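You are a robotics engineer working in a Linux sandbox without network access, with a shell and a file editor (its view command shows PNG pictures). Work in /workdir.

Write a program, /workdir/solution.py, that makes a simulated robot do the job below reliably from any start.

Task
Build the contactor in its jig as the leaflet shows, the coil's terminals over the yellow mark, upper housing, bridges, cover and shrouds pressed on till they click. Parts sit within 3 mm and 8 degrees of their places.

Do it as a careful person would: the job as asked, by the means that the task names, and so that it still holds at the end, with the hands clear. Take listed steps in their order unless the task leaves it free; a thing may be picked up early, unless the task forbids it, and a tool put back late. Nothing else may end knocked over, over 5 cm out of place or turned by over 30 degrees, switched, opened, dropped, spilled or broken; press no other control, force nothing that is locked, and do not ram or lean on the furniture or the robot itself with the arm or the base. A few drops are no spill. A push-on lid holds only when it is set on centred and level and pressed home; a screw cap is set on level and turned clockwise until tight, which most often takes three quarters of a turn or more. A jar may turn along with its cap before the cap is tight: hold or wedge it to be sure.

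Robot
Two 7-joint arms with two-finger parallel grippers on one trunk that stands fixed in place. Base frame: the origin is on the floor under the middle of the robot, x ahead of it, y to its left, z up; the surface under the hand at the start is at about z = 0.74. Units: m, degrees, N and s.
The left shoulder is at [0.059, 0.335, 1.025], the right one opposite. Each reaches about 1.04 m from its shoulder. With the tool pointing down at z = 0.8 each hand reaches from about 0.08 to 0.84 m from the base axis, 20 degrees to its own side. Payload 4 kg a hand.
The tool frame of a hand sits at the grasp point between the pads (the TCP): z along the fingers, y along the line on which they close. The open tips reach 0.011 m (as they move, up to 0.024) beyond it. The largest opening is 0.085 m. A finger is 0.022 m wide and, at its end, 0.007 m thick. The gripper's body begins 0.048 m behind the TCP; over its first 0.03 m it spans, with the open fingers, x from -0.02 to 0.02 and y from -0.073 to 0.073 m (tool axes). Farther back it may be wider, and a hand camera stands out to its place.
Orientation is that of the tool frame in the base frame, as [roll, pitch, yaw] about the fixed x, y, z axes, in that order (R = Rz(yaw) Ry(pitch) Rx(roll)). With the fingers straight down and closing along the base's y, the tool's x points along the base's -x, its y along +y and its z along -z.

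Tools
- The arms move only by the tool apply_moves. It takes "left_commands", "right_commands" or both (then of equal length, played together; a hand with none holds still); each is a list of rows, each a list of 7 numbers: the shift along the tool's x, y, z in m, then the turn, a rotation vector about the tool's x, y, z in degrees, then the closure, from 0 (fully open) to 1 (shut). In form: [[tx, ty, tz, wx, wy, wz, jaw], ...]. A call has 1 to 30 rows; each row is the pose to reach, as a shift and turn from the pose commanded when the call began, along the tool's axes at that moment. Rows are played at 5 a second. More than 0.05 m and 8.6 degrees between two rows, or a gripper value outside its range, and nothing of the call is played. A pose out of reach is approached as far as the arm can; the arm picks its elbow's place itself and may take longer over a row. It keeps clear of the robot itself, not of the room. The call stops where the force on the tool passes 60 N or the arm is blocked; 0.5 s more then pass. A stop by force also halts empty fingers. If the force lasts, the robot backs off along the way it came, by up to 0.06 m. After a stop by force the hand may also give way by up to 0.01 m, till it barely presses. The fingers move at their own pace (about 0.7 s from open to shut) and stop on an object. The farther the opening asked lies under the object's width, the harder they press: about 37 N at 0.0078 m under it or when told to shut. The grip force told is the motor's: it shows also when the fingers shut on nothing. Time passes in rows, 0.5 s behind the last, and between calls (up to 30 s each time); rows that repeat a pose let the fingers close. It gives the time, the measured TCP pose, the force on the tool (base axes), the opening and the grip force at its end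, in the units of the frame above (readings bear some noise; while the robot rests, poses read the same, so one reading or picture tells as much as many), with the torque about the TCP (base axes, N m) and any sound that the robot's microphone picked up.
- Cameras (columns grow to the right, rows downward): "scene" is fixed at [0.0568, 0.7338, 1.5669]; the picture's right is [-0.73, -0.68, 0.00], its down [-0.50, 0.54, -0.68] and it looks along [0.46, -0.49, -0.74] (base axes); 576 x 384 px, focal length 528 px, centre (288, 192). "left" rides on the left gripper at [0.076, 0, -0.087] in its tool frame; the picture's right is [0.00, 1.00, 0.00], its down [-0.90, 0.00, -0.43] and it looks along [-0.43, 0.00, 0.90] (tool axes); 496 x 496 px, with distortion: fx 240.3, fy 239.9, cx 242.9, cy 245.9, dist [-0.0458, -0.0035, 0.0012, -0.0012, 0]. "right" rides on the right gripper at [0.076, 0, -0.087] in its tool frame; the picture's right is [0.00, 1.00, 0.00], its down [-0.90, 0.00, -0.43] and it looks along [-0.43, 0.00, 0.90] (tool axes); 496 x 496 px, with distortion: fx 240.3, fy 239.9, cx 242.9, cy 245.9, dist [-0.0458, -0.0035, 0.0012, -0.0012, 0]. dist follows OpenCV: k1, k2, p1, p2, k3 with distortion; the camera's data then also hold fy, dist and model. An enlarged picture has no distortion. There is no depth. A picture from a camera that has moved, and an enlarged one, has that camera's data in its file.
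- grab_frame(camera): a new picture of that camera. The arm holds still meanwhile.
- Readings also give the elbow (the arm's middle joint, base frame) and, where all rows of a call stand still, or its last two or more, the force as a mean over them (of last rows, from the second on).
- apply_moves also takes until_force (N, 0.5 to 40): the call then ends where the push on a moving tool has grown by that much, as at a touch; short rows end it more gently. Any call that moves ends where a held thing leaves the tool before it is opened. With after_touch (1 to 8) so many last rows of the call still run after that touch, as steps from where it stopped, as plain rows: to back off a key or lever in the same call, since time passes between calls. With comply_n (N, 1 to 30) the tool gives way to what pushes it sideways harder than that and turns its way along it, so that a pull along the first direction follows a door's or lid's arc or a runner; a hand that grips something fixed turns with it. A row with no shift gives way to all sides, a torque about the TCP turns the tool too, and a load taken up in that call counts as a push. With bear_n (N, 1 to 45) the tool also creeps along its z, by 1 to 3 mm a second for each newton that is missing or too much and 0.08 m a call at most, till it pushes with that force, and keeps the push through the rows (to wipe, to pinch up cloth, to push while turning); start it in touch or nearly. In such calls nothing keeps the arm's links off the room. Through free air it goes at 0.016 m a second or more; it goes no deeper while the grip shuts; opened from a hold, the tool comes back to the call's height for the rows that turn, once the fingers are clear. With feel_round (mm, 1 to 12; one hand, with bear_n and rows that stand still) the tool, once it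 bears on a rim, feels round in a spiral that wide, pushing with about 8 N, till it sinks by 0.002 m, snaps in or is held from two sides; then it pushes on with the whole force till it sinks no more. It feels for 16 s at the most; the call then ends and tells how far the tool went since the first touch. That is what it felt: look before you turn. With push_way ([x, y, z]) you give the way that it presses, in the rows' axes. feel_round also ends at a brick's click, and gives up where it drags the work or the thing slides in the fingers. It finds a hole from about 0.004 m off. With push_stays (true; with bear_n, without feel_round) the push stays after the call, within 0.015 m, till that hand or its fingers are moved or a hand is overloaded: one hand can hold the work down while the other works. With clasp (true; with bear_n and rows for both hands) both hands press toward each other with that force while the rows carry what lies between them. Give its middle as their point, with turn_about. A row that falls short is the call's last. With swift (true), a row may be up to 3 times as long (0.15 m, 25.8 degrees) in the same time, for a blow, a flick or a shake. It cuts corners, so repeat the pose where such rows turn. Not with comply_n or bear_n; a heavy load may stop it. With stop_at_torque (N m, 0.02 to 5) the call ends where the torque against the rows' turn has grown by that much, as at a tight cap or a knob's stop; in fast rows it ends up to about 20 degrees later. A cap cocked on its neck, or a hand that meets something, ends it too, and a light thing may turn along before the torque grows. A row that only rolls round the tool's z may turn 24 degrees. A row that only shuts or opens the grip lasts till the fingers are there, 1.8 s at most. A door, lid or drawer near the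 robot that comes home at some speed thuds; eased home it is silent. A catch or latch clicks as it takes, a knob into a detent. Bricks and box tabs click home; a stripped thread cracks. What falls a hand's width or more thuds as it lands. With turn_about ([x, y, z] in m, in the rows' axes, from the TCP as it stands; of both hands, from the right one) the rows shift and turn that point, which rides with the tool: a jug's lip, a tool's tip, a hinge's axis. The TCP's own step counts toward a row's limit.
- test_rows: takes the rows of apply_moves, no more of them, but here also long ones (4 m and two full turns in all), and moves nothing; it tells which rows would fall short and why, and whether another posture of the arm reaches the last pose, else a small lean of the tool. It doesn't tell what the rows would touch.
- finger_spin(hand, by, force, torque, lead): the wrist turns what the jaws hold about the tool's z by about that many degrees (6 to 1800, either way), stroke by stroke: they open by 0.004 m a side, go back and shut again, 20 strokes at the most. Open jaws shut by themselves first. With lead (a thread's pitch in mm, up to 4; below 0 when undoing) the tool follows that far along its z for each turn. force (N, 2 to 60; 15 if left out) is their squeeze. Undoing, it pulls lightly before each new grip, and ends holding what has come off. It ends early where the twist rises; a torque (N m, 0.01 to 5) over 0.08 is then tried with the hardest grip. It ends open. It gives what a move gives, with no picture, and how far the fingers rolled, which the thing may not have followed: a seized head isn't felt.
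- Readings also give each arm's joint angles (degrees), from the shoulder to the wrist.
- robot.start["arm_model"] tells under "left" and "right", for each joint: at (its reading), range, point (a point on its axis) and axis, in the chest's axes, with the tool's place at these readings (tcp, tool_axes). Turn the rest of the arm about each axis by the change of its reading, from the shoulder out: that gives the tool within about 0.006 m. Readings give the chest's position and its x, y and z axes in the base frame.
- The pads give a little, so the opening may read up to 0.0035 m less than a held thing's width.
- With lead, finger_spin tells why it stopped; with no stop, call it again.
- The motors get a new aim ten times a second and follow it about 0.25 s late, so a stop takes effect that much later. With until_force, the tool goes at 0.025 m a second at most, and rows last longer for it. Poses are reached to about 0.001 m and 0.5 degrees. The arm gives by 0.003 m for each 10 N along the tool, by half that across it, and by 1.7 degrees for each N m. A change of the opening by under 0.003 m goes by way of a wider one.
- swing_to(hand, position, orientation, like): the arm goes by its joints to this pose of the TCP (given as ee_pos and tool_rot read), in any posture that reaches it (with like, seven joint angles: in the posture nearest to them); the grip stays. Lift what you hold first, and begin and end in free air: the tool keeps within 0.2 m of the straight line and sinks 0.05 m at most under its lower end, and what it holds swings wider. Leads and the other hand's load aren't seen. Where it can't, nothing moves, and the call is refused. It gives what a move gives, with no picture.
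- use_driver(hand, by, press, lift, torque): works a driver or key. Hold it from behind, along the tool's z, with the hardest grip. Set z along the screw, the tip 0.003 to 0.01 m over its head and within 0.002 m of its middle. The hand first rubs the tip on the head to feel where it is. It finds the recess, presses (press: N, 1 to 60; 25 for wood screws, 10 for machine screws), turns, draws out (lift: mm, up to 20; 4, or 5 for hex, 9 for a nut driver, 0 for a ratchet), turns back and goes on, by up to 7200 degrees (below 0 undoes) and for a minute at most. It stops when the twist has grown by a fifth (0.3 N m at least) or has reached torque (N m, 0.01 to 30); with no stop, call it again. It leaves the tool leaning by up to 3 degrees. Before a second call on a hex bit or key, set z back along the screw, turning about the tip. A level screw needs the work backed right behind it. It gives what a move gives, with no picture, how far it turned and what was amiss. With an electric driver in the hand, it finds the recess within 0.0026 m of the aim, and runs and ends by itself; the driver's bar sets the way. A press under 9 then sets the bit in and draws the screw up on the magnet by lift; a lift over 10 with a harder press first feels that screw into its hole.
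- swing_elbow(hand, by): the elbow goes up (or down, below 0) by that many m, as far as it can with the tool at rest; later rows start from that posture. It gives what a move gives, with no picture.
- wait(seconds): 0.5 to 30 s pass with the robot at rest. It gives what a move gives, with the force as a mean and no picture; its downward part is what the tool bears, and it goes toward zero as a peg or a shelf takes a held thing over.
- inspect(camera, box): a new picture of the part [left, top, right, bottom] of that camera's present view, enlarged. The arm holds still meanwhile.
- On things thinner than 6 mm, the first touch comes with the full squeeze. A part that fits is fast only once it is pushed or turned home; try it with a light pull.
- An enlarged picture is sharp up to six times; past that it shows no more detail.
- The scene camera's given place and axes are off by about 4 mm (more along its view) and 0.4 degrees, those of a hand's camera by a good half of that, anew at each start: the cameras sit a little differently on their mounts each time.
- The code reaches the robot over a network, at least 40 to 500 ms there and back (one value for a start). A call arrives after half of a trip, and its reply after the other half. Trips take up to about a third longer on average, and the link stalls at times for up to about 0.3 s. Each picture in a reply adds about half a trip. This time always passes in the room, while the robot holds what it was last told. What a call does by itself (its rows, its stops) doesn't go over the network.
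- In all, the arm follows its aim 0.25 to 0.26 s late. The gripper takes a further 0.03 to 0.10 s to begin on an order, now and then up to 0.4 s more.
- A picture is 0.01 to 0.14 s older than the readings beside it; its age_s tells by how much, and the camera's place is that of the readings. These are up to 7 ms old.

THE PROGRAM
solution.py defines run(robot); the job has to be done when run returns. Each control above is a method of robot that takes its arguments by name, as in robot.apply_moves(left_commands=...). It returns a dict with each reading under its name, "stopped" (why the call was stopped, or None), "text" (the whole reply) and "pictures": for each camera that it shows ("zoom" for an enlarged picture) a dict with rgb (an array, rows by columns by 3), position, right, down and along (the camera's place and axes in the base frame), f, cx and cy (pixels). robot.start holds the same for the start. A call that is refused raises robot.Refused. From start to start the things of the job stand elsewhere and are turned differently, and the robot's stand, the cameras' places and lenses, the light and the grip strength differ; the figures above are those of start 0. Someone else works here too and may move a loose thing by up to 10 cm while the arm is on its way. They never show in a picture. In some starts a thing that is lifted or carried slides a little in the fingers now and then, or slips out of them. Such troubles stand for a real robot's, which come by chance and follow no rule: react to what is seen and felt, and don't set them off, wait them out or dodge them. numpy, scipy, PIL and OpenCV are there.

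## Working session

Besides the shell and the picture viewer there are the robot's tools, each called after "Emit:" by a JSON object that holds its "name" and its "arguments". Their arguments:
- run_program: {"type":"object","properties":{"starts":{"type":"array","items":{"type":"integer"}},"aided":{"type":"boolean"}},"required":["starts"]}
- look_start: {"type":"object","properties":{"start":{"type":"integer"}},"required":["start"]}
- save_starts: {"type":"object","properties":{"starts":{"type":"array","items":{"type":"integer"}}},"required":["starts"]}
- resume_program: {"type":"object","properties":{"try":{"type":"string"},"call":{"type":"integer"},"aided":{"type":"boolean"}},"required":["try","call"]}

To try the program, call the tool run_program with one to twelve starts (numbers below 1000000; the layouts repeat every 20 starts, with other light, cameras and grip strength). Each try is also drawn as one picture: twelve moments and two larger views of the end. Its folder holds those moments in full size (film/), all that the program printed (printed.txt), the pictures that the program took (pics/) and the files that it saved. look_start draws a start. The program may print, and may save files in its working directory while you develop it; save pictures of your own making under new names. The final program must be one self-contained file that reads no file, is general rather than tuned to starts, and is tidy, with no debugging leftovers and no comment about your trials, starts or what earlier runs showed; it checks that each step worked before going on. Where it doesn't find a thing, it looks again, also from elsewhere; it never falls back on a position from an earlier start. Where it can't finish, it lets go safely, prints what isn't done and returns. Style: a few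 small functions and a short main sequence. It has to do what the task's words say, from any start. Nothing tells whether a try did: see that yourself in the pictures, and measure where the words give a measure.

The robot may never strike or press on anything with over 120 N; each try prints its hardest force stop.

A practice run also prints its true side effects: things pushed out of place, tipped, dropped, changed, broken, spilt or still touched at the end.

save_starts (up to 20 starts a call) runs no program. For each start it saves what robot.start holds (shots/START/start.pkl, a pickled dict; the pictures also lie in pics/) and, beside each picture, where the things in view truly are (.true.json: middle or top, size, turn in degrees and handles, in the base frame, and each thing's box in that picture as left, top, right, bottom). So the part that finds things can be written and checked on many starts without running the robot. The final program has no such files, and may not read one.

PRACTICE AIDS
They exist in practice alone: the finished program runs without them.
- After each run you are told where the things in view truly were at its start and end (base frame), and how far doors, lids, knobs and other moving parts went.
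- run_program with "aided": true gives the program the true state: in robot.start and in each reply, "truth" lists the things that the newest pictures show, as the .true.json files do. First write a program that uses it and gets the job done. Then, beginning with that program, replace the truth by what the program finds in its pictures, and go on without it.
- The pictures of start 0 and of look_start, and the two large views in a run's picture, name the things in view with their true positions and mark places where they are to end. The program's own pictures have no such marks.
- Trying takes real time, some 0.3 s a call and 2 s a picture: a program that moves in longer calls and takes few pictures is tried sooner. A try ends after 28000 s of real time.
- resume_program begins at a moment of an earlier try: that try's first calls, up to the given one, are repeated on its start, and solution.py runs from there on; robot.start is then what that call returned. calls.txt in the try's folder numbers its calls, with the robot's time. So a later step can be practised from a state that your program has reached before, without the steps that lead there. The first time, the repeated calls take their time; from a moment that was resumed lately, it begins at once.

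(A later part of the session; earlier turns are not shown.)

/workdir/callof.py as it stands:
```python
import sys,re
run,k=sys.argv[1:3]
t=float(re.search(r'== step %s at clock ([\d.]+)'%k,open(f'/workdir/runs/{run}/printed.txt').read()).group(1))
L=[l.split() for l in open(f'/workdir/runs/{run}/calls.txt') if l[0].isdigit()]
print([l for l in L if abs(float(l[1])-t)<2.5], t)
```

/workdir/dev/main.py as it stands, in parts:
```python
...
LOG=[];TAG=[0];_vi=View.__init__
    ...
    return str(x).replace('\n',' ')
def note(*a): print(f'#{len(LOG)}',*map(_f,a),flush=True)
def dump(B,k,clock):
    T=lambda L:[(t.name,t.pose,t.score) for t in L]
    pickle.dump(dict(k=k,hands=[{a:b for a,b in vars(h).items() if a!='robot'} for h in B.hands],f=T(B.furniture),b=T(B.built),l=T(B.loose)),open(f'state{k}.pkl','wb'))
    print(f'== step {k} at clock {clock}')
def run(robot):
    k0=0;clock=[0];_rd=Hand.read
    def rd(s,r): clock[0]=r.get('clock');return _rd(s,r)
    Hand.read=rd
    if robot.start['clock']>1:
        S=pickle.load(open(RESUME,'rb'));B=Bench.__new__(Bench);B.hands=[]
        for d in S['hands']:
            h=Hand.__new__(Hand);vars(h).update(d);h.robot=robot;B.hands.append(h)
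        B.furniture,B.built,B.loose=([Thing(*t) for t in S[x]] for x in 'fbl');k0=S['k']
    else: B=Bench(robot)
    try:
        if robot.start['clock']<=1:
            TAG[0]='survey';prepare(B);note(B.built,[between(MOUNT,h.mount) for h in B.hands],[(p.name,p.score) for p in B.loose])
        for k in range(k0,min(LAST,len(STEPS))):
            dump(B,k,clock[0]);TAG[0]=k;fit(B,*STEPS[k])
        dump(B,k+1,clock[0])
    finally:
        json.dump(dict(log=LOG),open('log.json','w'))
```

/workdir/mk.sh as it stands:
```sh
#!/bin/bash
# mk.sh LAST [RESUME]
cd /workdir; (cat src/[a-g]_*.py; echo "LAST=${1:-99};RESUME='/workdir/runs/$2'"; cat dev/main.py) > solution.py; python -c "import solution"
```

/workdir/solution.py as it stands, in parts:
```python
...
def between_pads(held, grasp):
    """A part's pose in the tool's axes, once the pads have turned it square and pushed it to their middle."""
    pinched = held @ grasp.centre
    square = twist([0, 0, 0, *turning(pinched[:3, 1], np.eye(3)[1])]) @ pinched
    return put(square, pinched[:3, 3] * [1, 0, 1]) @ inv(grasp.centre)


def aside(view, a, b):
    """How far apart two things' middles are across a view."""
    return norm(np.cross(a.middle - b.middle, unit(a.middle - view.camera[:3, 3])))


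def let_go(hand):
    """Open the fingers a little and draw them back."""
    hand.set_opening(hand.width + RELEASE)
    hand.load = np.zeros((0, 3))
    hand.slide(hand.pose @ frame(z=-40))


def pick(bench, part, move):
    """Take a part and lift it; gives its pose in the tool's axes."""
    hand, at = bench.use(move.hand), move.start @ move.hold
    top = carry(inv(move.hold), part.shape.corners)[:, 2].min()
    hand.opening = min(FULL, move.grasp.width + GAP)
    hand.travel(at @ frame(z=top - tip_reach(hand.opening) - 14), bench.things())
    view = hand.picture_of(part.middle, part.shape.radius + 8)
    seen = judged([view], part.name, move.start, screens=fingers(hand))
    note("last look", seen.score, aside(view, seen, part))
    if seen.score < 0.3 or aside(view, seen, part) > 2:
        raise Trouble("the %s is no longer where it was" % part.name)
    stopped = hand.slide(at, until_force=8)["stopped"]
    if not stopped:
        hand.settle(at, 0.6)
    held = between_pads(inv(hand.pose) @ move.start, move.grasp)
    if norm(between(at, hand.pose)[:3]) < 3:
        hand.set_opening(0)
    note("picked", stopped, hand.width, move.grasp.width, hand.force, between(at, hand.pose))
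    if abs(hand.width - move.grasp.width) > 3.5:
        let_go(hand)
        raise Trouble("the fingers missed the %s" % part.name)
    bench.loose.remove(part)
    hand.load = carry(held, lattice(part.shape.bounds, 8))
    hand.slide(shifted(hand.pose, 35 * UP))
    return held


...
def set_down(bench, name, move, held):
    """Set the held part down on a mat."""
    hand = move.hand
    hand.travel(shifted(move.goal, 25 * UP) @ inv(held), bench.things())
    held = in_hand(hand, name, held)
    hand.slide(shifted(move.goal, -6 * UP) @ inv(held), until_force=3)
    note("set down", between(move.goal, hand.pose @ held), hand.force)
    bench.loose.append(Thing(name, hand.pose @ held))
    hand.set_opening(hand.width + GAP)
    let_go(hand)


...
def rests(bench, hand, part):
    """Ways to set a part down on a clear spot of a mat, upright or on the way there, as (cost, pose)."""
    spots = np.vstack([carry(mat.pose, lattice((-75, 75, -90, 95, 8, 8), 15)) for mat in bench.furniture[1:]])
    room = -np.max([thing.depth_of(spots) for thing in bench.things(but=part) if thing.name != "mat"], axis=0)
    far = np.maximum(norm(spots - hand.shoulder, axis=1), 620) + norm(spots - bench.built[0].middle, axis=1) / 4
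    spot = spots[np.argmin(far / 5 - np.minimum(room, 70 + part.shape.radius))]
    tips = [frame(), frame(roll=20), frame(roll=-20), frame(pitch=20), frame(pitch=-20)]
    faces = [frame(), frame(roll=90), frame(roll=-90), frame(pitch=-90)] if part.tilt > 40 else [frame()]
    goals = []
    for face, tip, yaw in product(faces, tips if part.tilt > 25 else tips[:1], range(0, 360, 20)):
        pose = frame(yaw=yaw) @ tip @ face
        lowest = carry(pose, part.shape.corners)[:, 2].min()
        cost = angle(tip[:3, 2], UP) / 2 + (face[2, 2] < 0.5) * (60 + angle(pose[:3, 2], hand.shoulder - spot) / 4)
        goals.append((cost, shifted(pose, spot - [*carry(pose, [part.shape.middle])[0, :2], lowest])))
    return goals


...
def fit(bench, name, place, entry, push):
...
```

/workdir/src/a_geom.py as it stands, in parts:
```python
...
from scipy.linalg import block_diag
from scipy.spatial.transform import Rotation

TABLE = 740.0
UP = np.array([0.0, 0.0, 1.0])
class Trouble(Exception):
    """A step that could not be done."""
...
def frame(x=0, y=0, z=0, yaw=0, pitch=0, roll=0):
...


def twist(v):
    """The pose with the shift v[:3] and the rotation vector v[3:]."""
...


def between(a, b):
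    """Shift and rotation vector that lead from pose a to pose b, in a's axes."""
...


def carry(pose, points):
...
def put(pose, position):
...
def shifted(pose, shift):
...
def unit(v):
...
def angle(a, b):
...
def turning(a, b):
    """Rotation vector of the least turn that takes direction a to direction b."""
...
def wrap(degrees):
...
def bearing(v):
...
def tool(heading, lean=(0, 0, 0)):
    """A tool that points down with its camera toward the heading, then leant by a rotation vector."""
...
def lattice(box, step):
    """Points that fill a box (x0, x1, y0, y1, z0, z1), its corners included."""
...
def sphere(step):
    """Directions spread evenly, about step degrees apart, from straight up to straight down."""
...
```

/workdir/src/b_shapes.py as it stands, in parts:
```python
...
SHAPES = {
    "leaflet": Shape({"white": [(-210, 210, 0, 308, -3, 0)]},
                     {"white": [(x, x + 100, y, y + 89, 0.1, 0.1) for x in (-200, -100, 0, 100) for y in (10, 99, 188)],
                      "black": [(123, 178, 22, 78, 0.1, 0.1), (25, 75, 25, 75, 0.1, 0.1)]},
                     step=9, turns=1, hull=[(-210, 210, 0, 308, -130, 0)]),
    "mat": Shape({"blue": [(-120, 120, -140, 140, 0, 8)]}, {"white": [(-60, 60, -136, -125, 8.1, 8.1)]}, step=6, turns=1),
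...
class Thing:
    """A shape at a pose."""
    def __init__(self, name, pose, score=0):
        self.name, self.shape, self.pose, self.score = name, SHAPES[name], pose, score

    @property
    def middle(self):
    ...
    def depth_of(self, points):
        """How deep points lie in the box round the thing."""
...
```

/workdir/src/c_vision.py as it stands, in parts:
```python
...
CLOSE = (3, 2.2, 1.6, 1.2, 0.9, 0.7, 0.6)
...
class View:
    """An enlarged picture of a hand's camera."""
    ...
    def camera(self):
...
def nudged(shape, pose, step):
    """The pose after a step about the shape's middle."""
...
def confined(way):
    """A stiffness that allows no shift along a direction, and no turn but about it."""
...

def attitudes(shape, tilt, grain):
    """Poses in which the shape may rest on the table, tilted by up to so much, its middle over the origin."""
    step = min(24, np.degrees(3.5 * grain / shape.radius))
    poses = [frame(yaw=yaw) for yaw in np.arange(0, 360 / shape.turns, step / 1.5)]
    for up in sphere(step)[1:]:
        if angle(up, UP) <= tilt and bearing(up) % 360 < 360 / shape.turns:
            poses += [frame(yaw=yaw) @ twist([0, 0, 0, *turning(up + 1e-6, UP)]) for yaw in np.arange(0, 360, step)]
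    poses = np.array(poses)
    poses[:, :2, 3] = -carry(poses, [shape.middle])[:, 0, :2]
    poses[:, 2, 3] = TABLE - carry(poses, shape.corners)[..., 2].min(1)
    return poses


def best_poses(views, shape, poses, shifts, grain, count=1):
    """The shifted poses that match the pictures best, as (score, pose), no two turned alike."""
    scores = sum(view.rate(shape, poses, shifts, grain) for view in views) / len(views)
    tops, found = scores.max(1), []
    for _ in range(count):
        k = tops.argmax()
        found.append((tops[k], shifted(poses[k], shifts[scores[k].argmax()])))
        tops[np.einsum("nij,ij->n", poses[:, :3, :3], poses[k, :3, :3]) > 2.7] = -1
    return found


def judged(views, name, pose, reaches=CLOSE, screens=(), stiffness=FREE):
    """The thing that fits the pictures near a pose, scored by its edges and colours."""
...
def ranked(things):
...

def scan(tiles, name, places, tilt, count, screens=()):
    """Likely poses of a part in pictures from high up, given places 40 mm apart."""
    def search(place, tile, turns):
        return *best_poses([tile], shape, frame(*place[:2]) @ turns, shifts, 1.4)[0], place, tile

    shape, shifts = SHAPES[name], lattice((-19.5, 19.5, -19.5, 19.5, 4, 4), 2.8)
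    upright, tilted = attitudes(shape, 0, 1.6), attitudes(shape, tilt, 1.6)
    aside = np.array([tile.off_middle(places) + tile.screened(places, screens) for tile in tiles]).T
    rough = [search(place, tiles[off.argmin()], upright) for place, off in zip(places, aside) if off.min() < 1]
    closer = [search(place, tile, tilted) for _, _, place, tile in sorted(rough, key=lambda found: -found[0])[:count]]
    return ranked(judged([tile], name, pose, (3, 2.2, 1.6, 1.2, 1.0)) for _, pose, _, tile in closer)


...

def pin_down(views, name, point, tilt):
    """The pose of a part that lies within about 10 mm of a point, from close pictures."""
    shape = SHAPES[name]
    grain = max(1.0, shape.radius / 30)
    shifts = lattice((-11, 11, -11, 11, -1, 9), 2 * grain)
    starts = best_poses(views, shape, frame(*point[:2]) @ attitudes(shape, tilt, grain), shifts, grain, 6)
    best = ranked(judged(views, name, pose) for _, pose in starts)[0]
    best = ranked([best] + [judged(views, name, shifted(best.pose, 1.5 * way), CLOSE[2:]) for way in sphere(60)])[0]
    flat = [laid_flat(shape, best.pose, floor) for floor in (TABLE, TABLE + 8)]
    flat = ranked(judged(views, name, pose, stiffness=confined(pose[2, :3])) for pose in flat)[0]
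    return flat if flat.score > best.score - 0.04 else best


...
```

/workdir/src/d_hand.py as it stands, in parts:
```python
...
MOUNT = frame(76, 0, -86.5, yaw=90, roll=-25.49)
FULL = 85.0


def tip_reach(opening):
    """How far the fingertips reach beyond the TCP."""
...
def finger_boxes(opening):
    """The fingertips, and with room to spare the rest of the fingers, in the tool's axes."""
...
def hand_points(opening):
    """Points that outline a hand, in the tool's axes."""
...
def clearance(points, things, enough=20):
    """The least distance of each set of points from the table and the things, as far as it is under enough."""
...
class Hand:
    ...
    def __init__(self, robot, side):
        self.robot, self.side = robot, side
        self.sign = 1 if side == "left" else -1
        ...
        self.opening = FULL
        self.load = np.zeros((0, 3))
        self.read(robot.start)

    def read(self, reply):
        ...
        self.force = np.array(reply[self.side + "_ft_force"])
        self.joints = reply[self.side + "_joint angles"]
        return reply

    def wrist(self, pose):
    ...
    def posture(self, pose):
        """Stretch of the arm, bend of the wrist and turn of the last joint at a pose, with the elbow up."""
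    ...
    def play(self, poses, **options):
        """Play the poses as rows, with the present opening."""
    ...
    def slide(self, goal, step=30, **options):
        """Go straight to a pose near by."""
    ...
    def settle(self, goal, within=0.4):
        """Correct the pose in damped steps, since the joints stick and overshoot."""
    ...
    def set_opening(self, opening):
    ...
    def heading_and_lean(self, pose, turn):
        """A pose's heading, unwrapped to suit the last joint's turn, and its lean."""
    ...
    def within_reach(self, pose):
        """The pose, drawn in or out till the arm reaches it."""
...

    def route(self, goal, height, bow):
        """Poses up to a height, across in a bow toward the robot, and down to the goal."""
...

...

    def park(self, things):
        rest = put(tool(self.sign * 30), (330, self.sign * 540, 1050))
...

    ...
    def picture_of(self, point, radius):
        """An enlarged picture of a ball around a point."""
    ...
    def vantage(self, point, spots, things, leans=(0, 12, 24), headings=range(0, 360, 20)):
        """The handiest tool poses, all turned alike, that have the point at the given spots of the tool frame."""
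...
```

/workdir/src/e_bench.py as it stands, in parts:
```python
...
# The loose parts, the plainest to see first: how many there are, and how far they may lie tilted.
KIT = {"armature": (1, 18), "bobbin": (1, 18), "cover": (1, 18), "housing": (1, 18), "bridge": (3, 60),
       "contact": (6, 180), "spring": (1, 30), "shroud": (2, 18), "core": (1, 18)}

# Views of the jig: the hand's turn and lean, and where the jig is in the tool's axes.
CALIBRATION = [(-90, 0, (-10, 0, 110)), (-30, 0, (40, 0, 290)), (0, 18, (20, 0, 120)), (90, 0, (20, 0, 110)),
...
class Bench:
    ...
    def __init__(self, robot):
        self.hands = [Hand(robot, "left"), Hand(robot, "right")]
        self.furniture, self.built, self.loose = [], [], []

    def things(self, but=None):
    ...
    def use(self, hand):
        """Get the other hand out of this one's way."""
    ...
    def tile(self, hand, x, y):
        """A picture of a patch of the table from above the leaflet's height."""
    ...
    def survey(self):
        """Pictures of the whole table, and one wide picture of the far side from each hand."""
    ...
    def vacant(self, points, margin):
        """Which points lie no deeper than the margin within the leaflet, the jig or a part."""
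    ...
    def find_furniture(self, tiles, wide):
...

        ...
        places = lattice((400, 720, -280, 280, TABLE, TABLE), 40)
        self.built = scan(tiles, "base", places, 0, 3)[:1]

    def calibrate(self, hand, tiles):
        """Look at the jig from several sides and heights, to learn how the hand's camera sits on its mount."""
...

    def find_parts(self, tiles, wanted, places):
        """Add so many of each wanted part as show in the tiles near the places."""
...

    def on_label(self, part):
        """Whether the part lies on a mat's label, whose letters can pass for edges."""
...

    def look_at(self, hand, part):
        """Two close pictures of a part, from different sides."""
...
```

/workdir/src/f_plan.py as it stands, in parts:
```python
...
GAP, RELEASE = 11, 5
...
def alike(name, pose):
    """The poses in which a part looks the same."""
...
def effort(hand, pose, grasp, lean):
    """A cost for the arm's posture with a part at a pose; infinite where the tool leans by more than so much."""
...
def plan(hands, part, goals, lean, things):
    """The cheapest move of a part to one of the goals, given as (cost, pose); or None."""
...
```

View /workdir/pics/m.png

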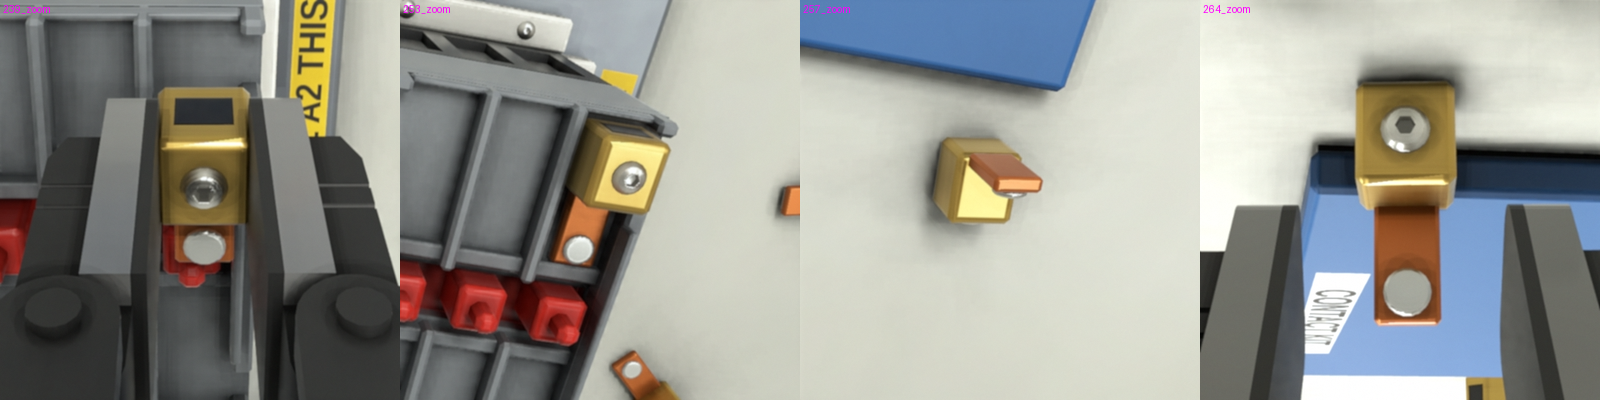

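```bash
cd /workdir && python - <<'E'
s=open('src/d_hand.py').read()
a=s.index('    def route');b=s.index('    def park')
s=s[:a]+'''    def pose_of(self, state):
        return self.within_reach(put(tool(state[3], state[4:]), state[:3]))

    def route(self, goal, things):
        """Poses that lead to the goal over the things in the way; with a load, as low as is safe."""
        def divided(a, b):
            count = max(norm((b - a)[:3]) / pace, (abs(b - a)[3] + norm((b - a)[4:])) / 7, 0.1)
            return np.linspace(a, b, int(np.ceil(count)) + 1)

        points = np.vstack([hand_points(max(self.opening, self.width)), self.load])
        pace = 25 if len(self.load) else 35
        ends = np.array([np.r_[self.pose[:3, 3], self.heading_and_lean(self.pose, -self.sign * self.joints[6])],
                         np.r_[goal[:3, 3], self.heading_and_lean(goal, self.posture(goal)[2])]])
        states = divided(*ends)
        if len(self.load):
            states[:, 2] = ends[:, 2].min()
        for state in states[1:-1]:
            need = min(17, *norm((ends - state) * [1, 1, 0, 2, 2, 2, 2], axis=1))
            while clearance(carry(self.pose_of(state), points), things) < need:
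                state[2] += 8
                if state[2] > 1150:
                    raise Trouble("no free way for the %s hand" % self.side)
        states[[0, -1], 2] = ends[:, 2]
        states[:, 2] = maximum_filter1d(states[:, 2], 3)
        corners = [ends[0], *states, ends[1]]
        return [self.pose_of(state) for a, b in zip(corners, corners[1:]) if norm(b - a) > 0.5
                for state in divided(a, b)[1:]]

    def travel(self, goal, things):
        stopped = self.play(self.route(goal, things) + [goal])["stopped"]
        if not stopped and abs(wrap(self.joints[2])) > 35:
            self.read(self.robot.swing_elbow(hand=self.side, by=0.3))
        if stopped or norm(between(self.pose, goal)) > 8:
            raise Trouble("the %s hand did not get there (%s)" % (self.side, stopped))

'''+s[b:]
s=s.replace('''        self.joints = reply[self.side + "_joint angles"]
''','''        self.joints = reply[self.side + "_joint angles"]
        self.clicked |= any(sound in str(reply.get("heard")) for sound in ("snap", "click"))
''')
s=s.replace('''        self.load = np.zeros((0, 3))
        self.read''','''        self.load, self.clicked = NOTHING, False
        self.read''')
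s=s.replace("FULL = 85.0\n","FULL = 85.0\nNOTHING = np.zeros((0, 3))\n")
open('src/d_hand.py','w').write(s)
s=open('src/a_geom.py').read()
s=s.replace("from scipy.spatial","from scipy.ndimage import maximum_filter1d\nfrom scipy.spatial")
open('src/a_geom.py','w').write(s)

s=open('src/c_vision.py').read()
a=s.index('def attitudes');b=s.index('def best_poses')
s=s[:a]+'''@cache
def attitudes(shape, tilt, grain, tipped=False):
    """Poses of the shape with its lowest point at the origin: upright or, if tipped, on any face; tilted up to so much."""
    step = min(24, np.degrees(3.5 * grain / shape.radius))
    poses = [frame(yaw=yaw) for yaw in np.arange(0, 360 / shape.turns, step / 1.5)]
    faces = np.vstack([np.eye(3), -np.eye(3)]) if tipped else UP[None]
    for up in [*faces[faces[:, 2] < 1], *sphere(step)[1:]]:
        if angle(faces, up).min() <= tilt + 0.1 and bearing(up) % 360 < 360 / shape.turns:
            poses += [frame(yaw=yaw) @ twist([0, 0, 0, *turning(up + 1e-6, UP)]) for yaw in np.arange(0, 360, step)]
    poses = np.array(poses)
    poses[:, :2, 3] = -carry(poses, [shape.middle])[:, 0, :2]
    poses[:, 2, 3] = -carry(poses, shape.corners)[..., 2].min(1)
    return poses


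'''+s[b:]
s=s.replace("def scan(tiles, name, places, tilt, count, screens=()):","def scan(tiles, name, places, tilt, tipped, count, screens=()):")
s=s.replace("frame(*place[:2]) @ turns, shifts, 1.4)","frame(*place) @ turns, shifts, 1.4)")
s=s.replace("upright, tilted = attitudes(shape, 0, 1.6), attitudes(shape, tilt, 1.6)","upright, tilted = attitudes(shape, 0, 1.6, tipped), attitudes(shape, tilt, 1.6, tipped)")
s=s.replace("def pin_down(views, name, point, tilt):","def pin_down(views, name, point, tilt, tipped):")
s=s.replace("frame(*point[:2]) @ attitudes(shape, tilt, grain)","frame(*point) @ attitudes(shape, tilt, grain, tipped)")
s=s.replace("lies within about 10 mm of a point,","stands within about 10 mm of a point,")
open('src/c_vision.py','w').write(s)

s=open('src/b_shapes.py').read()
s=s.replace('''        self.name, self.shape, self.pose, self.score = name, SHAPES[name], pose, score
''','''        self.name, self.shape, self.pose, self.score = name, SHAPES[name], pose, score
        self.floor, self.tipped = TABLE, False
''')
open('src/b_shapes.py','w').write(s)

s=open('src/e_bench.py').read()
s=s.replace('''scan(tiles, "base", places, 0, 3)''','''scan(tiles, "base", places, 0, False, 3)''')
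s=s.replace("        self.furniture, self.built, self.loose = [], [], []\n","        self.furniture, self.built, self.loose, self.last_look = [], [], [], []\n")
a=s.index('    def find_parts');b=s.index('    def on_label')
s=s[:a]+'''    def find_parts(self, tiles, names, places, tipped=False):
        """Add the parts of these names that are not known yet and show in the tiles near the places."""
        screens = [(leaflet.shape.hull, leaflet.pose) for leaflet in self.furniture[:1]]
        for name in names:
            count, tilt = KIT[name]
            count -= sum(thing.name == name for thing in self.things())
            free = places[self.vacant(places + 10 * UP, 10)]
            found = scan(tiles, name, free, tilt, tipped, 10 + 4 * count, screens) if count else []
            for part in sorted(found, key=lambda part: 0.25 * self.on_label(part) - part.score):
                if count and part.score > 0.4 and self.vacant([part.middle], -3)[0] and not self.ruled_out(part):
                    part.tipped = tipped
                    self.loose.append(part)
                    count -= 1

    def ruled_out(self, part):
        """Whether two close looks have not found such a part there."""
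        return sum(name == part.name and norm(spot - part.middle) < 15 for name, spot in self.misses) > 1

'''+s[b:]
s=s.replace("self.last_look = [], [], [], []\n","self.last_look, self.misses = [], [], [], [], []\n")
a=s.index('    def look_at')
s=s[:a]+'''    def look_at(self, hand, point, radius):
        """Two close pictures of a ball around a point, from different sides."""
        for farther in np.array([1, 1.5, 2.2]) * max(1, radius / 60):
            poses = hand.vantage(point, [(15, 65, 85 * farther), (70, -60, 90 * farther)], self.things())
            if poses:
                return [hand.travel(pose, self.things()) or hand.picture_of(point, radius) for pose in poses]
        raise Trouble("the %s hand finds no place to look from" % hand.side)

    def nearest_hand(self, point):
        return self.use(min(self.hands, key=lambda hand: norm(point - hand.shoulder)))

    def search(self, name, point=None):
        """Look for a missing part around a point or, with none, for all loose parts on the whole table."""
        if point is None:
            tiles = self.survey()[0]
            self.loose = []
            self.find_parts(tiles, KIT, WHOLE_TABLE)
            return self.find_parts(tiles, [name], WHOLE_TABLE, True)
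        tiles = self.tile(self.nearest_hand(point), *point[:2])
        self.find_parts(tiles, [name], lattice((-120, 120, -120, 120, TABLE, TABLE), 40) + point * [1, 1, 0], True)

    def locate(self, name):
        """The loose part of this name that lies nearest to the jig, measured closely; gives it and the hand."""
        for _ in range(5):
            if not any(part.name == name for part in self.loose):
                self.search(name)
            parts = [part for part in self.loose if part.name == name]
            if not parts:
                break
            part = min(parts, key=lambda part: norm(part.middle - self.built[0].middle) * (part.score > 0))
            if part.score > 0:
                hand = self.nearest_hand(part.middle)
                views = self.look_at(hand, part.middle, part.shape.radius + 18)
                seen = pin_down(views, name, np.r_[part.middle[:2], part.floor], KIT[name][1], part.tipped)
                note("close", part, seen)
                if seen.score > 0.36:
                    part.pose, part.score = seen.pose, seen.score
                    return part, hand
                self.misses.append((name, part.middle))
            self.loose.remove(part)
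            self.search(name, part.middle)
        raise Trouble("no %s is to be seen" % name)


'''
s=s.replace("# Views of the jig","WHOLE_TABLE = lattice((260, 900, -620, 620, TABLE, TABLE), 40)\n# Views of the jig")
open('src/e_bench.py','w').write(s)
E
cat > src/g_job.py <<'E'
# ------------------------------------------------------------------ handling

def screens_of(things):
    return [(thing.shape.boxes, thing.pose) for thing in things]


def fingers(hand):
    return [(finger_boxes(hand.width), hand.pose)]


def between_pads(held, grasp):
    """A part's pose in the tool's axes, once the pads have turned it square and pushed it to their middle."""
    pinched = held @ grasp.centre
    square = twist([0, 0, 0, *turning(pinched[:3, 1], np.eye(3)[1])]) @ pinched
    return put(square, pinched[:3, 3] * [1, 0, 1]) @ inv(grasp.centre)


def aside(view, a, b):
    """How far apart two things' middles are across a view."""
    return norm(np.cross(a.middle - b.middle, unit(a.middle - view.camera[:3, 3])))


def let_go(hand, gap=RELEASE):
    """Open the fingers a little and draw them back."""
    hand.set_opening(hand.width + gap)
    hand.load = NOTHING
    hand.slide(hand.pose @ frame(z=-40))


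def holding(move):
    return len(move.hand.load) > 0 and move.hand.width > move.grasp.width - 4


def pick(bench, part, move):
    """Take a part and lift it."""
    hand, at = bench.use(move.hand), move.start @ move.hold
    top = carry(inv(move.hold), part.shape.corners)[:, 2].min()
    hand.opening = min(FULL, move.grasp.width + GAP)
    hand.travel(at @ frame(z=top - tip_reach(hand.opening) - 14), bench.things())
    view = hand.picture_of(part.middle, part.shape.radius + 8)
    seen = judged([view], part.name, move.start, screens=fingers(hand))
    note("last look", seen.score, aside(view, seen, part))
    if seen.score < 0.3 or aside(view, seen, part) > 2:
        raise Trouble("the %s is no longer where it was" % part.name)
    if not hand.slide(at, 6, until_force=6)["stopped"]:
        hand.settle(at, 0.6)
    move.held = between_pads(inv(hand.pose) @ move.start, move.grasp)
    if norm(between(at, hand.pose)[:3]) < 3:
        hand.set_opening(0)
    note("picked", hand.width, move.grasp.width, hand.force, between(at, hand.pose))
    if abs(hand.width - move.grasp.width) > 3.5:
        let_go(hand, GAP * (hand.width < move.grasp.width + GAP - 2))
        raise Trouble("the fingers missed the %s" % part.name)
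    bench.loose.remove(part)
    hand.load = carry(move.held, lattice(part.shape.bounds, 8))
    hand.slide(shifted(hand.pose, 24 * UP), 12)


def check_grip(move):
    """Make sure that the part is still held, and see whether it has slid in the fingers."""
    hand, expected = move.hand, Thing(move.grasp.name, move.hand.pose @ move.held)
    if not holding(move):
        raise Trouble("the %s has slipped out" % expected.name)
    view = hand.picture_of(expected.middle, expected.shape.radius + 12)
    LOG[-1].update(held=move.held.tolist(), name=expected.name)
    across = move.held[1, :3]
    turns = np.array([nudged(expected.shape, expected.pose, [0, 0, 0, *across * a]) for a in range(-42, 43, 6)])
    shifts = lattice((-9, 9, 0, 0, -9, 12), 1.5) @ hand.pose[:3, :3].T
    starts = [expected.pose] + [pose for _, pose in best_poses([view], expected.shape, turns, shifts, 1, 2)]
    fits = [judged([view], expected.name, pose, screens=fingers(hand), stiffness=confined(across)) for pose in starts]
    seen = fits[0] if fits[0].score > ranked(fits)[0].score - 0.05 else ranked(fits)[0]
    turned = norm(between(expected.pose, seen.pose)[3:])
    note("in hand", hand.width, [f.score for f in fits], aside(view, seen, expected), turned, (seen.middle - expected.middle) @ hand.pose[:3, :3])
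    if aside(view, seen, expected) > 1.4 or turned > 6 - expected.shape.radius / 15:
        note("SLID")
        move.held = inv(hand.pose) @ seen.pose


def set_down(bench, move):
    """Set the held part down at the move's goal."""
    hand = move.hand
    hand.travel(shifted(move.goal, 20 * UP) @ inv(move.held), bench.things())
    check_grip(move)
    hand.slide(shifted(move.goal, 12 * UP) @ inv(move.held))
    hand.slide(shifted(hand.pose, -24 * UP), 2, until_force=3)
    note("set down", between(move.goal, hand.pose @ move.held), hand.force)
    bench.loose.append(Thing(move.grasp.name, hand.pose @ move.held, 1))
    bench.loose[-1].tipped = bench.loose[-1].tilt > 10
    let_go(hand, GAP)


def lower(move, height, force, nudge=(0, 0)):
    """Lower the held part toward a height over its seat till it meets a force; gives the height that it is at."""
    hand = move.hand
    hand.slide(shifted(move.goal, height * UP) @ inv(move.held) @ frame(*nudge), 3, until_force=force)
    return (hand.pose @ move.held - move.goal)[2, 3]


def insert(bench, move, depth, clicks):
    """Feel the held part into its seat and, if it clicks, press it home."""
    hand = move.hand
    hand.travel(shifted(move.goal, (depth + 12) * UP) @ inv(move.held), bench.things())
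    hand.clicked = False
    for nudge in (0, 0), (1, 0), (-1, 0), (0, 1), (0, -1), (2, 0), (-2, 0):
        check_grip(move)
        hand.settle(shifted(move.goal, (depth + 2) * UP) @ inv(move.held) @ frame(*nudge), 0.3)
        height = lower(move, -4, 5, nudge)
        note("down", nudge, between(move.goal, hand.pose @ move.held), hand.force, hand.clicked)
        for force in (12, 22, 34):
            if clicks and not hand.clicked and height < 3:
                height = lower(move, -force, force, nudge)
                note("press", force, between(move.goal, hand.pose @ move.held), hand.force, hand.clicked)
        if hand.clicked if clicks else height < 1.7:
            return let_go(hand)
        hand.slide(shifted(hand.pose, (depth + 6 - height) * UP), 10)
    raise Trouble("the %s does not go in" % move.grasp.name)


def rests(bench, hand, part):
    """Ways to set a part down on a clear spot of a mat, upright or on the way there, as (cost, pose)."""
    spots = np.vstack([carry(mat.pose, lattice((-75, 75, -90, 95, 8, 8), 15)) for mat in bench.furniture[1:]])
    room = -np.max([thing.depth_of(spots) for thing in bench.things(but=part) if thing.name != "mat"], axis=0)
    far = np.maximum(norm(spots - hand.shoulder, axis=1), 620) + norm(spots - bench.built[0].middle, axis=1) / 4
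    far += norm(spots - part.middle, axis=1) / 4
    spot = spots[np.argmin(far / 5 - np.minimum(room, 70 + part.shape.radius))]
    tips = [frame(), frame(roll=20), frame(roll=-20), frame(pitch=20), frame(pitch=-20)]
    faces = [frame(), frame(roll=90), frame(roll=-90), frame(pitch=-90)] if part.tilt > 40 else [frame()]
    goals = []
    for face, tip, yaw in product(faces, tips if part.tilt > 25 else tips[:1], range(0, 360, 20)):
        pose = frame(yaw=yaw) @ tip @ face
        lowest = carry(pose, part.shape.corners)[:, 2].min()
        cost = angle(tip[:3, 2], UP) / 2 + (face[2, 2] < 0.5) * (60 + angle(pose[:3, 2], hand.shoulder - spot) / 4)
        goals.append((cost, shifted(pose, spot - [*carry(pose, [part.shape.middle])[0, :2], lowest])))
    return goals


def recover(bench, move):
    """After a mishap, set down what the hand still holds, or note where it lost the part."""
    hand, part = move.hand, Thing(move.grasp.name, move.hand.pose @ move.held)
    if holding(move):
        hand.slide(shifted(hand.pose, 40 * UP), 15)
        goals = rests(bench, hand, part)
        move.goal = min(goals, key=lambda goal: goal[0] + effort(hand, goal[1], move.grasp, 56))[1]
        return set_down(bench, move)
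    let_go(hand, move.grasp.width)
    bench.loose.append(Thing(part.name, put(part.pose, [*part.pose[:2, 3], TABLE])))


# ------------------------------------------------------------------ the job

# The leaflet's steps: the part, what it sits on and where, how far it slides in, and whether it clicks.
STEPS = [("core", "base", frame(z=5.2), 45, False),
         ("bobbin", "core", frame(z=9.9), 21, False),
         ("spring", "bobbin", frame(z=29.9), 3, False),
         ("armature", "bobbin", frame(z=23.9), 18, False),
         ("housing", "base", frame(z=46), 46, True),
         *(("contact", "housing", frame(35 * side, y, 30.4, 90 + 90 * side), 6, False)
           for y in (-17, 17, 0) for side in (1, -1)),
         *(("bridge", "armature", frame(0, y, 45.3), 8, True) for y in (-17, 17, 0)),
         ("cover", "housing", frame(z=37.2), 15, True),
         *(("shroud", "housing", frame(35.3 * side, 0, 30.4), 12, True) for side in (1, -1))]


def seat_on(bench, name, place):
    """A place on a built part, by where the last look at the jig shows that part."""
    host = next(thing for thing in bench.built if thing.name == name)
    if name != "base":
        seen = judged(bench.last_look, name, host.pose, CLOSE[2:], screens_of(bench.built), confined(UP))
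        note("host", name, seen.score, between(host.pose, seen.pose))
        if norm(between(host.pose, seen.pose)) < 4:
            host.pose = seen.pose
    return host.pose @ place


def check_seat(bench, hand, name, seat):
    """Look whether the part sits in its place; if not, it counts as loose again."""
    part = Thing(name, seat)
    bench.built.append(part)
    bench.last_look = bench.look_at(hand, carry(bench.built[0].pose, [UP * (part.middle[2] - TABLE - 5)])[0], 56)
    seen = judged(bench.last_look, name, seat, screens=screens_of(bench.built[:-1]))
    LOG[-1].update(seat=seat.tolist(), name=name)
    note("placed", seen.score, between(seat, seen.pose))
    if not hand.clicked and (seen.score < 0.3 or norm(seen.middle - part.middle) > 2.6 or seen.tilt > 7):
        bench.loose.append(bench.built.pop())
        part.score, part.floor = 1, seat[2, 3]
        raise Trouble("the %s does not sit in its place" % name)


def install(bench, name, host, place, depth, clicks):
    """Fetch a part and fit it; where one grasp can't do both, the part is set down in between."""
    seat = seat_on(bench, host, place)
    for _ in range(9):
        move = None
        try:
            part, hand = bench.locate(name)
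            direct = plan([hand], part, [(0, goal) for goal in alike(name, seat)], 25, bench.things(but=part))
            move = direct or plan([hand], part, rests(bench, hand, part), 42, bench.things(but=part))
            note("plan", bool(direct), move and (move.hand.side, move.cost, move.grasp.width, carry(move.hold, [UP * tip_reach(move.grasp.width)]), angle(move.hold[:3, 2], -UP), angle(move.goal[:3, 2], UP)))
            if move is None:
                raise Trouble("there is no room to grasp the %s" % name)
            pick(bench, part, move)
            if direct:
                insert(bench, move, depth, clicks)
                return check_seat(bench, move.hand, name, seat)
            set_down(bench, move)
        except Trouble as trouble:
            print("Trying again:", trouble)
            if move and len(move.hand.load):
                recover(bench, move)
    raise Trouble("the %s could not be fitted" % name)


def prepare(bench):
    tiles, wide = bench.survey()
    bench.find_furniture(tiles, wide)
    for hand in bench.hands[::-1]:
        bench.calibrate(bench.use(hand), tiles)
    bench.find_parts(tiles, KIT, WHOLE_TABLE)


E
python - <<'E'
s=open('/workdir/dev/main.py').read()
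s=s.replace("fit(B,*STEPS[k])","install(B,*STEPS[k])")
s=s.replace("l=T(B.loose))","l=T(B.loose),v=[(v.hand.side,{a:b for a,b in vars(v).items() if a not in('hand','memo')}) for v in B.last_look])")
s=s.replace("k0=S['k']","""k0=S['k'];B.misses=[];B.last_look=[]
        for side,d in S['v']:
            v=View.__new__(View);vars(v).update(d);v.memo={};v.hand=B.hands[side=='right'];B.last_look.append(v)""")
s=s.replace("        dump(B,k+1,clock[0])","        dump(B,k+1,clock[0])\n        for h in B.hands: h.park(B.things())")
s=s.replace("def note(*a): print(f'#{len(LOG)}',*map(_f,a),flush=True)","""NOTES=open('notes.txt','w')
def note(*a): print(f'#{len(LOG)}',*map(_f,a),flush=True,file=NOTES)
_pr=print
def print(*a,**k):
    if 'file' not in k: _pr(*a,file=NOTES,flush=True);_pr(f'step {TAG[0]} #{len(LOG)}',*a)
    else: _pr(*a,**k)""")
s=s.replace("    print(f'== step {k} at clock {clock}')","    note(f'== step {k} at clock {clock}')")
open('/workdir/dev/main.py','w').write(s)
E
sed -i 's/printed.txt/notes.txt/' callof.py; ./mk.sh
```

```text
(no output)
```

Emit:
{"name": "run_program", "arguments": {"starts": [0,2]}}

```text
start 0: the program crashed; ended at 1702 s after 1331 calls; force stops 0; side effects: none; picture: runs/012_start0/film.png
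truly, at the start (base frame, m): magnet core middle [0.689, 0.266, 0.763], turned 168.0 degrees; blue bobbin middle [0.406, 0.173, 0.756], turned -59.0 degrees; return spring middle [0.572, 0.586, 0.746], turned -179.0 degrees; red armature middle [0.365, 0.346, 0.766], turned -141.0 degrees; fixed contact middle [0.497, 0.182, 0.747], turned 140.0 degrees; fixed contact middle [0.388, -0.222, 0.747], turned -161.0 degrees; fixed contact middle [0.516, -0.324, 0.747], turned 144.0 degrees; fixed contact middle [0.697, 0.051, 0.747], turned 41.0 degrees; fixed contact middle [0.652, -0.216, 0.755], turned -167.0 degrees; fixed contact middle [0.432, 0.005, 0.755], turned 98.0 degrees; upper housing middle [0.574, 0.275, 0.768], turned 141.0 degrees; contact bridge middle [0.569, -0.228, 0.755], turned -36.0 degrees; contact bridge middle [0.46, 0.108, 0.747], turned 12.0 degrees; contact bridge middle [0.536, -0.007, 0.751], turned 144.0 degrees; arc cover middle [0.622, 0.518, 0.757], turned 9.0 degrees; terminal shroud middle [0.628, -0.02, 0.755], turned -26.0 degrees
truly, at the end (base frame, m): magnet core middle [0.59, 0.127, 0.773], turned 90.0 degrees; blue bobbin middle [0.589, 0.126, 0.785], turned -91.0 degrees; return spring middle [0.59, 0.124, 0.804], turned 168.0 degrees; red armature middle [0.591, 0.123, 0.819], turned -92.0 degrees; fixed contact middle [0.574, 0.095, 0.835], turned -90.0 degrees; fixed contact middle [0.59, 0.095, 0.835], turned -90.0 degrees; fixed contact middle [0.591, 0.15, 0.839], turned 90.0 degrees; fixed contact middle [0.573, 0.15, 0.839], turned 90.0 degrees; fixed contact middle [0.607, 0.15, 0.839], turned 90.0 degrees; fixed contact middle [0.607, 0.095, 0.835], turned -90.0 degrees; upper housing middle [0.59, 0.124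, 0.82], turned 90.0 degrees; contact bridge middle [0.598, 0.111, 0.843], turned -109.0 degrees; contact bridge middle [0.575, 0.122, 0.844], turned 95.0 degrees; contact bridge middle [0.586, 0.132, 0.843], turned 86.0 degrees; arc cover middle [0.586, 0.324, 0.759], turned 80.0 degrees; terminal shroud middle [0.628, -0.02, 0.755], turned -26.0 degrees
step 7 #86 Trying again: the contact does not go in
step 9 #102 Trying again: the right hand did not get there (stopped in row 10 (right hand): the held thing left the tool; the commanded pose is now the measured one)
step 13 #141 Trying again: the bridge does not go in
step 14 #158 Trying again: the cover does not go in
step 14 #169 Trying again: the cover does not go in
step 14 #180 Trying again: the cover does not go in
step 14 #191 Trying again: the cover does not go in
step 14 #202 Trying again: the cover does not go in
step 14 #213 Trying again: the cover does not go in
step 14 #224 Trying again: the cover does not go in
step 14 #235 Trying again: the cover does not go in
step 14 #246 Trying again: the cover does not go in
Traceback (most recent call last):
  File "solution.py", line 1193, in run
    dump(B,k,clock[0]);TAG[0]=k;install(B,*STEPS[k])
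                                ~~~~~~~^^^^^^^^^^^^^
  File "solution.py", line 1144, in install
    raise Trouble("the %s could not be fitted" % name)
<run_path>.Trouble: the cover could not be fitted

start 2: the program crashed; ended at 633 s after 432 calls; force stops 0; side effects: ck fixed is still touched; picture: runs/012_start2/film.png
truly, at the start (base frame, m): magnet core middle [0.399, 0.102, 0.755], turned 126.0 degrees; blue bobbin middle [0.644, 0.477, 0.756], turned -101.0 degrees; return spring middle [0.48, 0.319, 0.754], turned 61.0 degrees; red armature middle [0.377, 0.302, 0.774], turned 126.0 degrees; fixed contact middle [0.558, 0.198, 0.755], turned 112.0 degrees; fixed contact middle [0.41, -0.025, 0.747], turned -13.0 degrees; fixed contact middle [0.555, -0.271, 0.755], turned 129.0 degrees; fixed contact middle [0.632, -0.221, 0.755], turned -72.0 degrees; fixed contact middle [0.63, 0.076, 0.747], turned 59.0 degrees; fixed contact middle [0.69, -0.263, 0.747], turned 71.0 degrees; upper housing middle [0.634, 0.369, 0.767], turned -94.0 degrees; contact bridge middle [0.359, -0.022, 0.747], turned 118.0 degrees; contact bridge middle [0.412, -0.252, 0.755], turned 123.0 degrees; contact bridge middle [0.429, -0.316, 0.751], turned -42.0 degrees; arc cover middle [0.427, 0.484, 0.755], turned 151.0 degrees; terminal shroud middle [0.534, -0.115, 0.759], turned -32.0 degrees
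truly, at the end (base frame, m): magnet core middle [0.54, 0.076, 0.77], turned 90.0 degrees; blue bobbin middle [0.54, 0.075, 0.781], turned -90.0 degrees; return spring middle [0.541, 0.075, 0.801], turned 27.0 degrees; red armature middle [0.541, 0.076, 0.815], turned -89.0 degrees; fixed contact middle [0.523, 0.103, 0.834], turned 90.0 degrees; fixed contact middle [0.558, 0.048, 0.834], turned -90.0 degrees; fixed contact middle [0.54, 0.048, 0.834], turned -88.0 degrees; fixed contact middle [0.558, 0.102, 0.834], turned 90.0 degrees; fixed contact middle [0.524, 0.049, 0.834], turned -89.0 degrees; fixed contact middle [0.587, -0.181, 0.806], turned 43.0 degrees; upper housing middle [0.54, 0.075, 0.817], turned -90.0 degrees; contact bridge middle [0.359, -0.022, 0.747], turned 118.0 degrees; contact bridge middle [0.412, -0.252, 0.755], turned 123.0 degrees; contact bridge middle [0.429, -0.316, 0.751], turned -42.0 degrees; arc cover middle [0.427, 0.484, 0.755], turned 151.0 degrees; terminal shroud middle [0.534, -0.115, 0.759], turned -32.0 degrees
step 10 #103 Trying again: the contact does not go in
Traceback (most recent call last):
  File "solution.py", line 1137, in install
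    insert(bench, move, depth, clicks)
    ~~~~~~^^^^^^^^^^^^^^^^^^^^^^^^^^^^
  File "solution.py", line 1050, in insert
    raise Trouble("the %s does not go in" % move.grasp.name)
<run_path>.Trouble: the contact does not go in

During handling of the above exception, another exception occurred:

Traceback (most recent call last):
  File "solution.py", line 1193, in run
    dump(B,k,clock[0]);TAG[0]=k;install(B,*STEPS[k])
                                ~~~~~~~^^^^^^^^^^^^^
  File "solution.py", line 1143, in install
    recover(bench, move)
    ~~~~~~~^^^^^^^^^^^^^
  File "solution.py", line 1078, in recover
    return set_down(bench, move)
  File "solution.py", line 1016, in set_down
    hand.travel(shifted(move.goal, 20 * UP) @ inv(move.held), bench.things())
    ~~~~~~~~~~~^^^^^^^^^^^^^^^^^^^^^^^^^^^^^^^^^^^^^^^^^^^^^^^^^^^^^^^^^^^^^^
  File "solution.py", line 658, in travel
    raise Trouble("the %s hand did not get there (%s)" % (self.side, stopped))
<run_path>.Trouble: the right hand did not get there (None)
```

```bash
cd /workdir; ls; wc -l src/*.py dev/main.py; cat mk.sh; ls runs
```

```text
all.txt
callof.py
dev
lst.py
mk.sh
notes.txt
pics
runs
shots
solution.py
src
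start0
  112 src/a_geom.py
  158 src/b_shapes.py
  234 src/c_vision.py
  189 src/d_hand.py
  146 src/e_bench.py
   95 src/f_plan.py
  220 src/g_job.py
   42 dev/main.py
 1196 total
#!/bin/bash
# mk.sh LAST [RESUME]
cd /workdir; (cat src/[a-g]_*.py; echo "LAST=${1:-99};RESUME='/workdir/runs/$2'"; cat dev/main.py) > solution.py; python -c "import solution"
002_start0
003_start0
004_start0
005_start0
006_start0
007_start0
008_start1
008_start5
009_start0
009_start5
010_start0
011_start0
012_start0
012_start2
```

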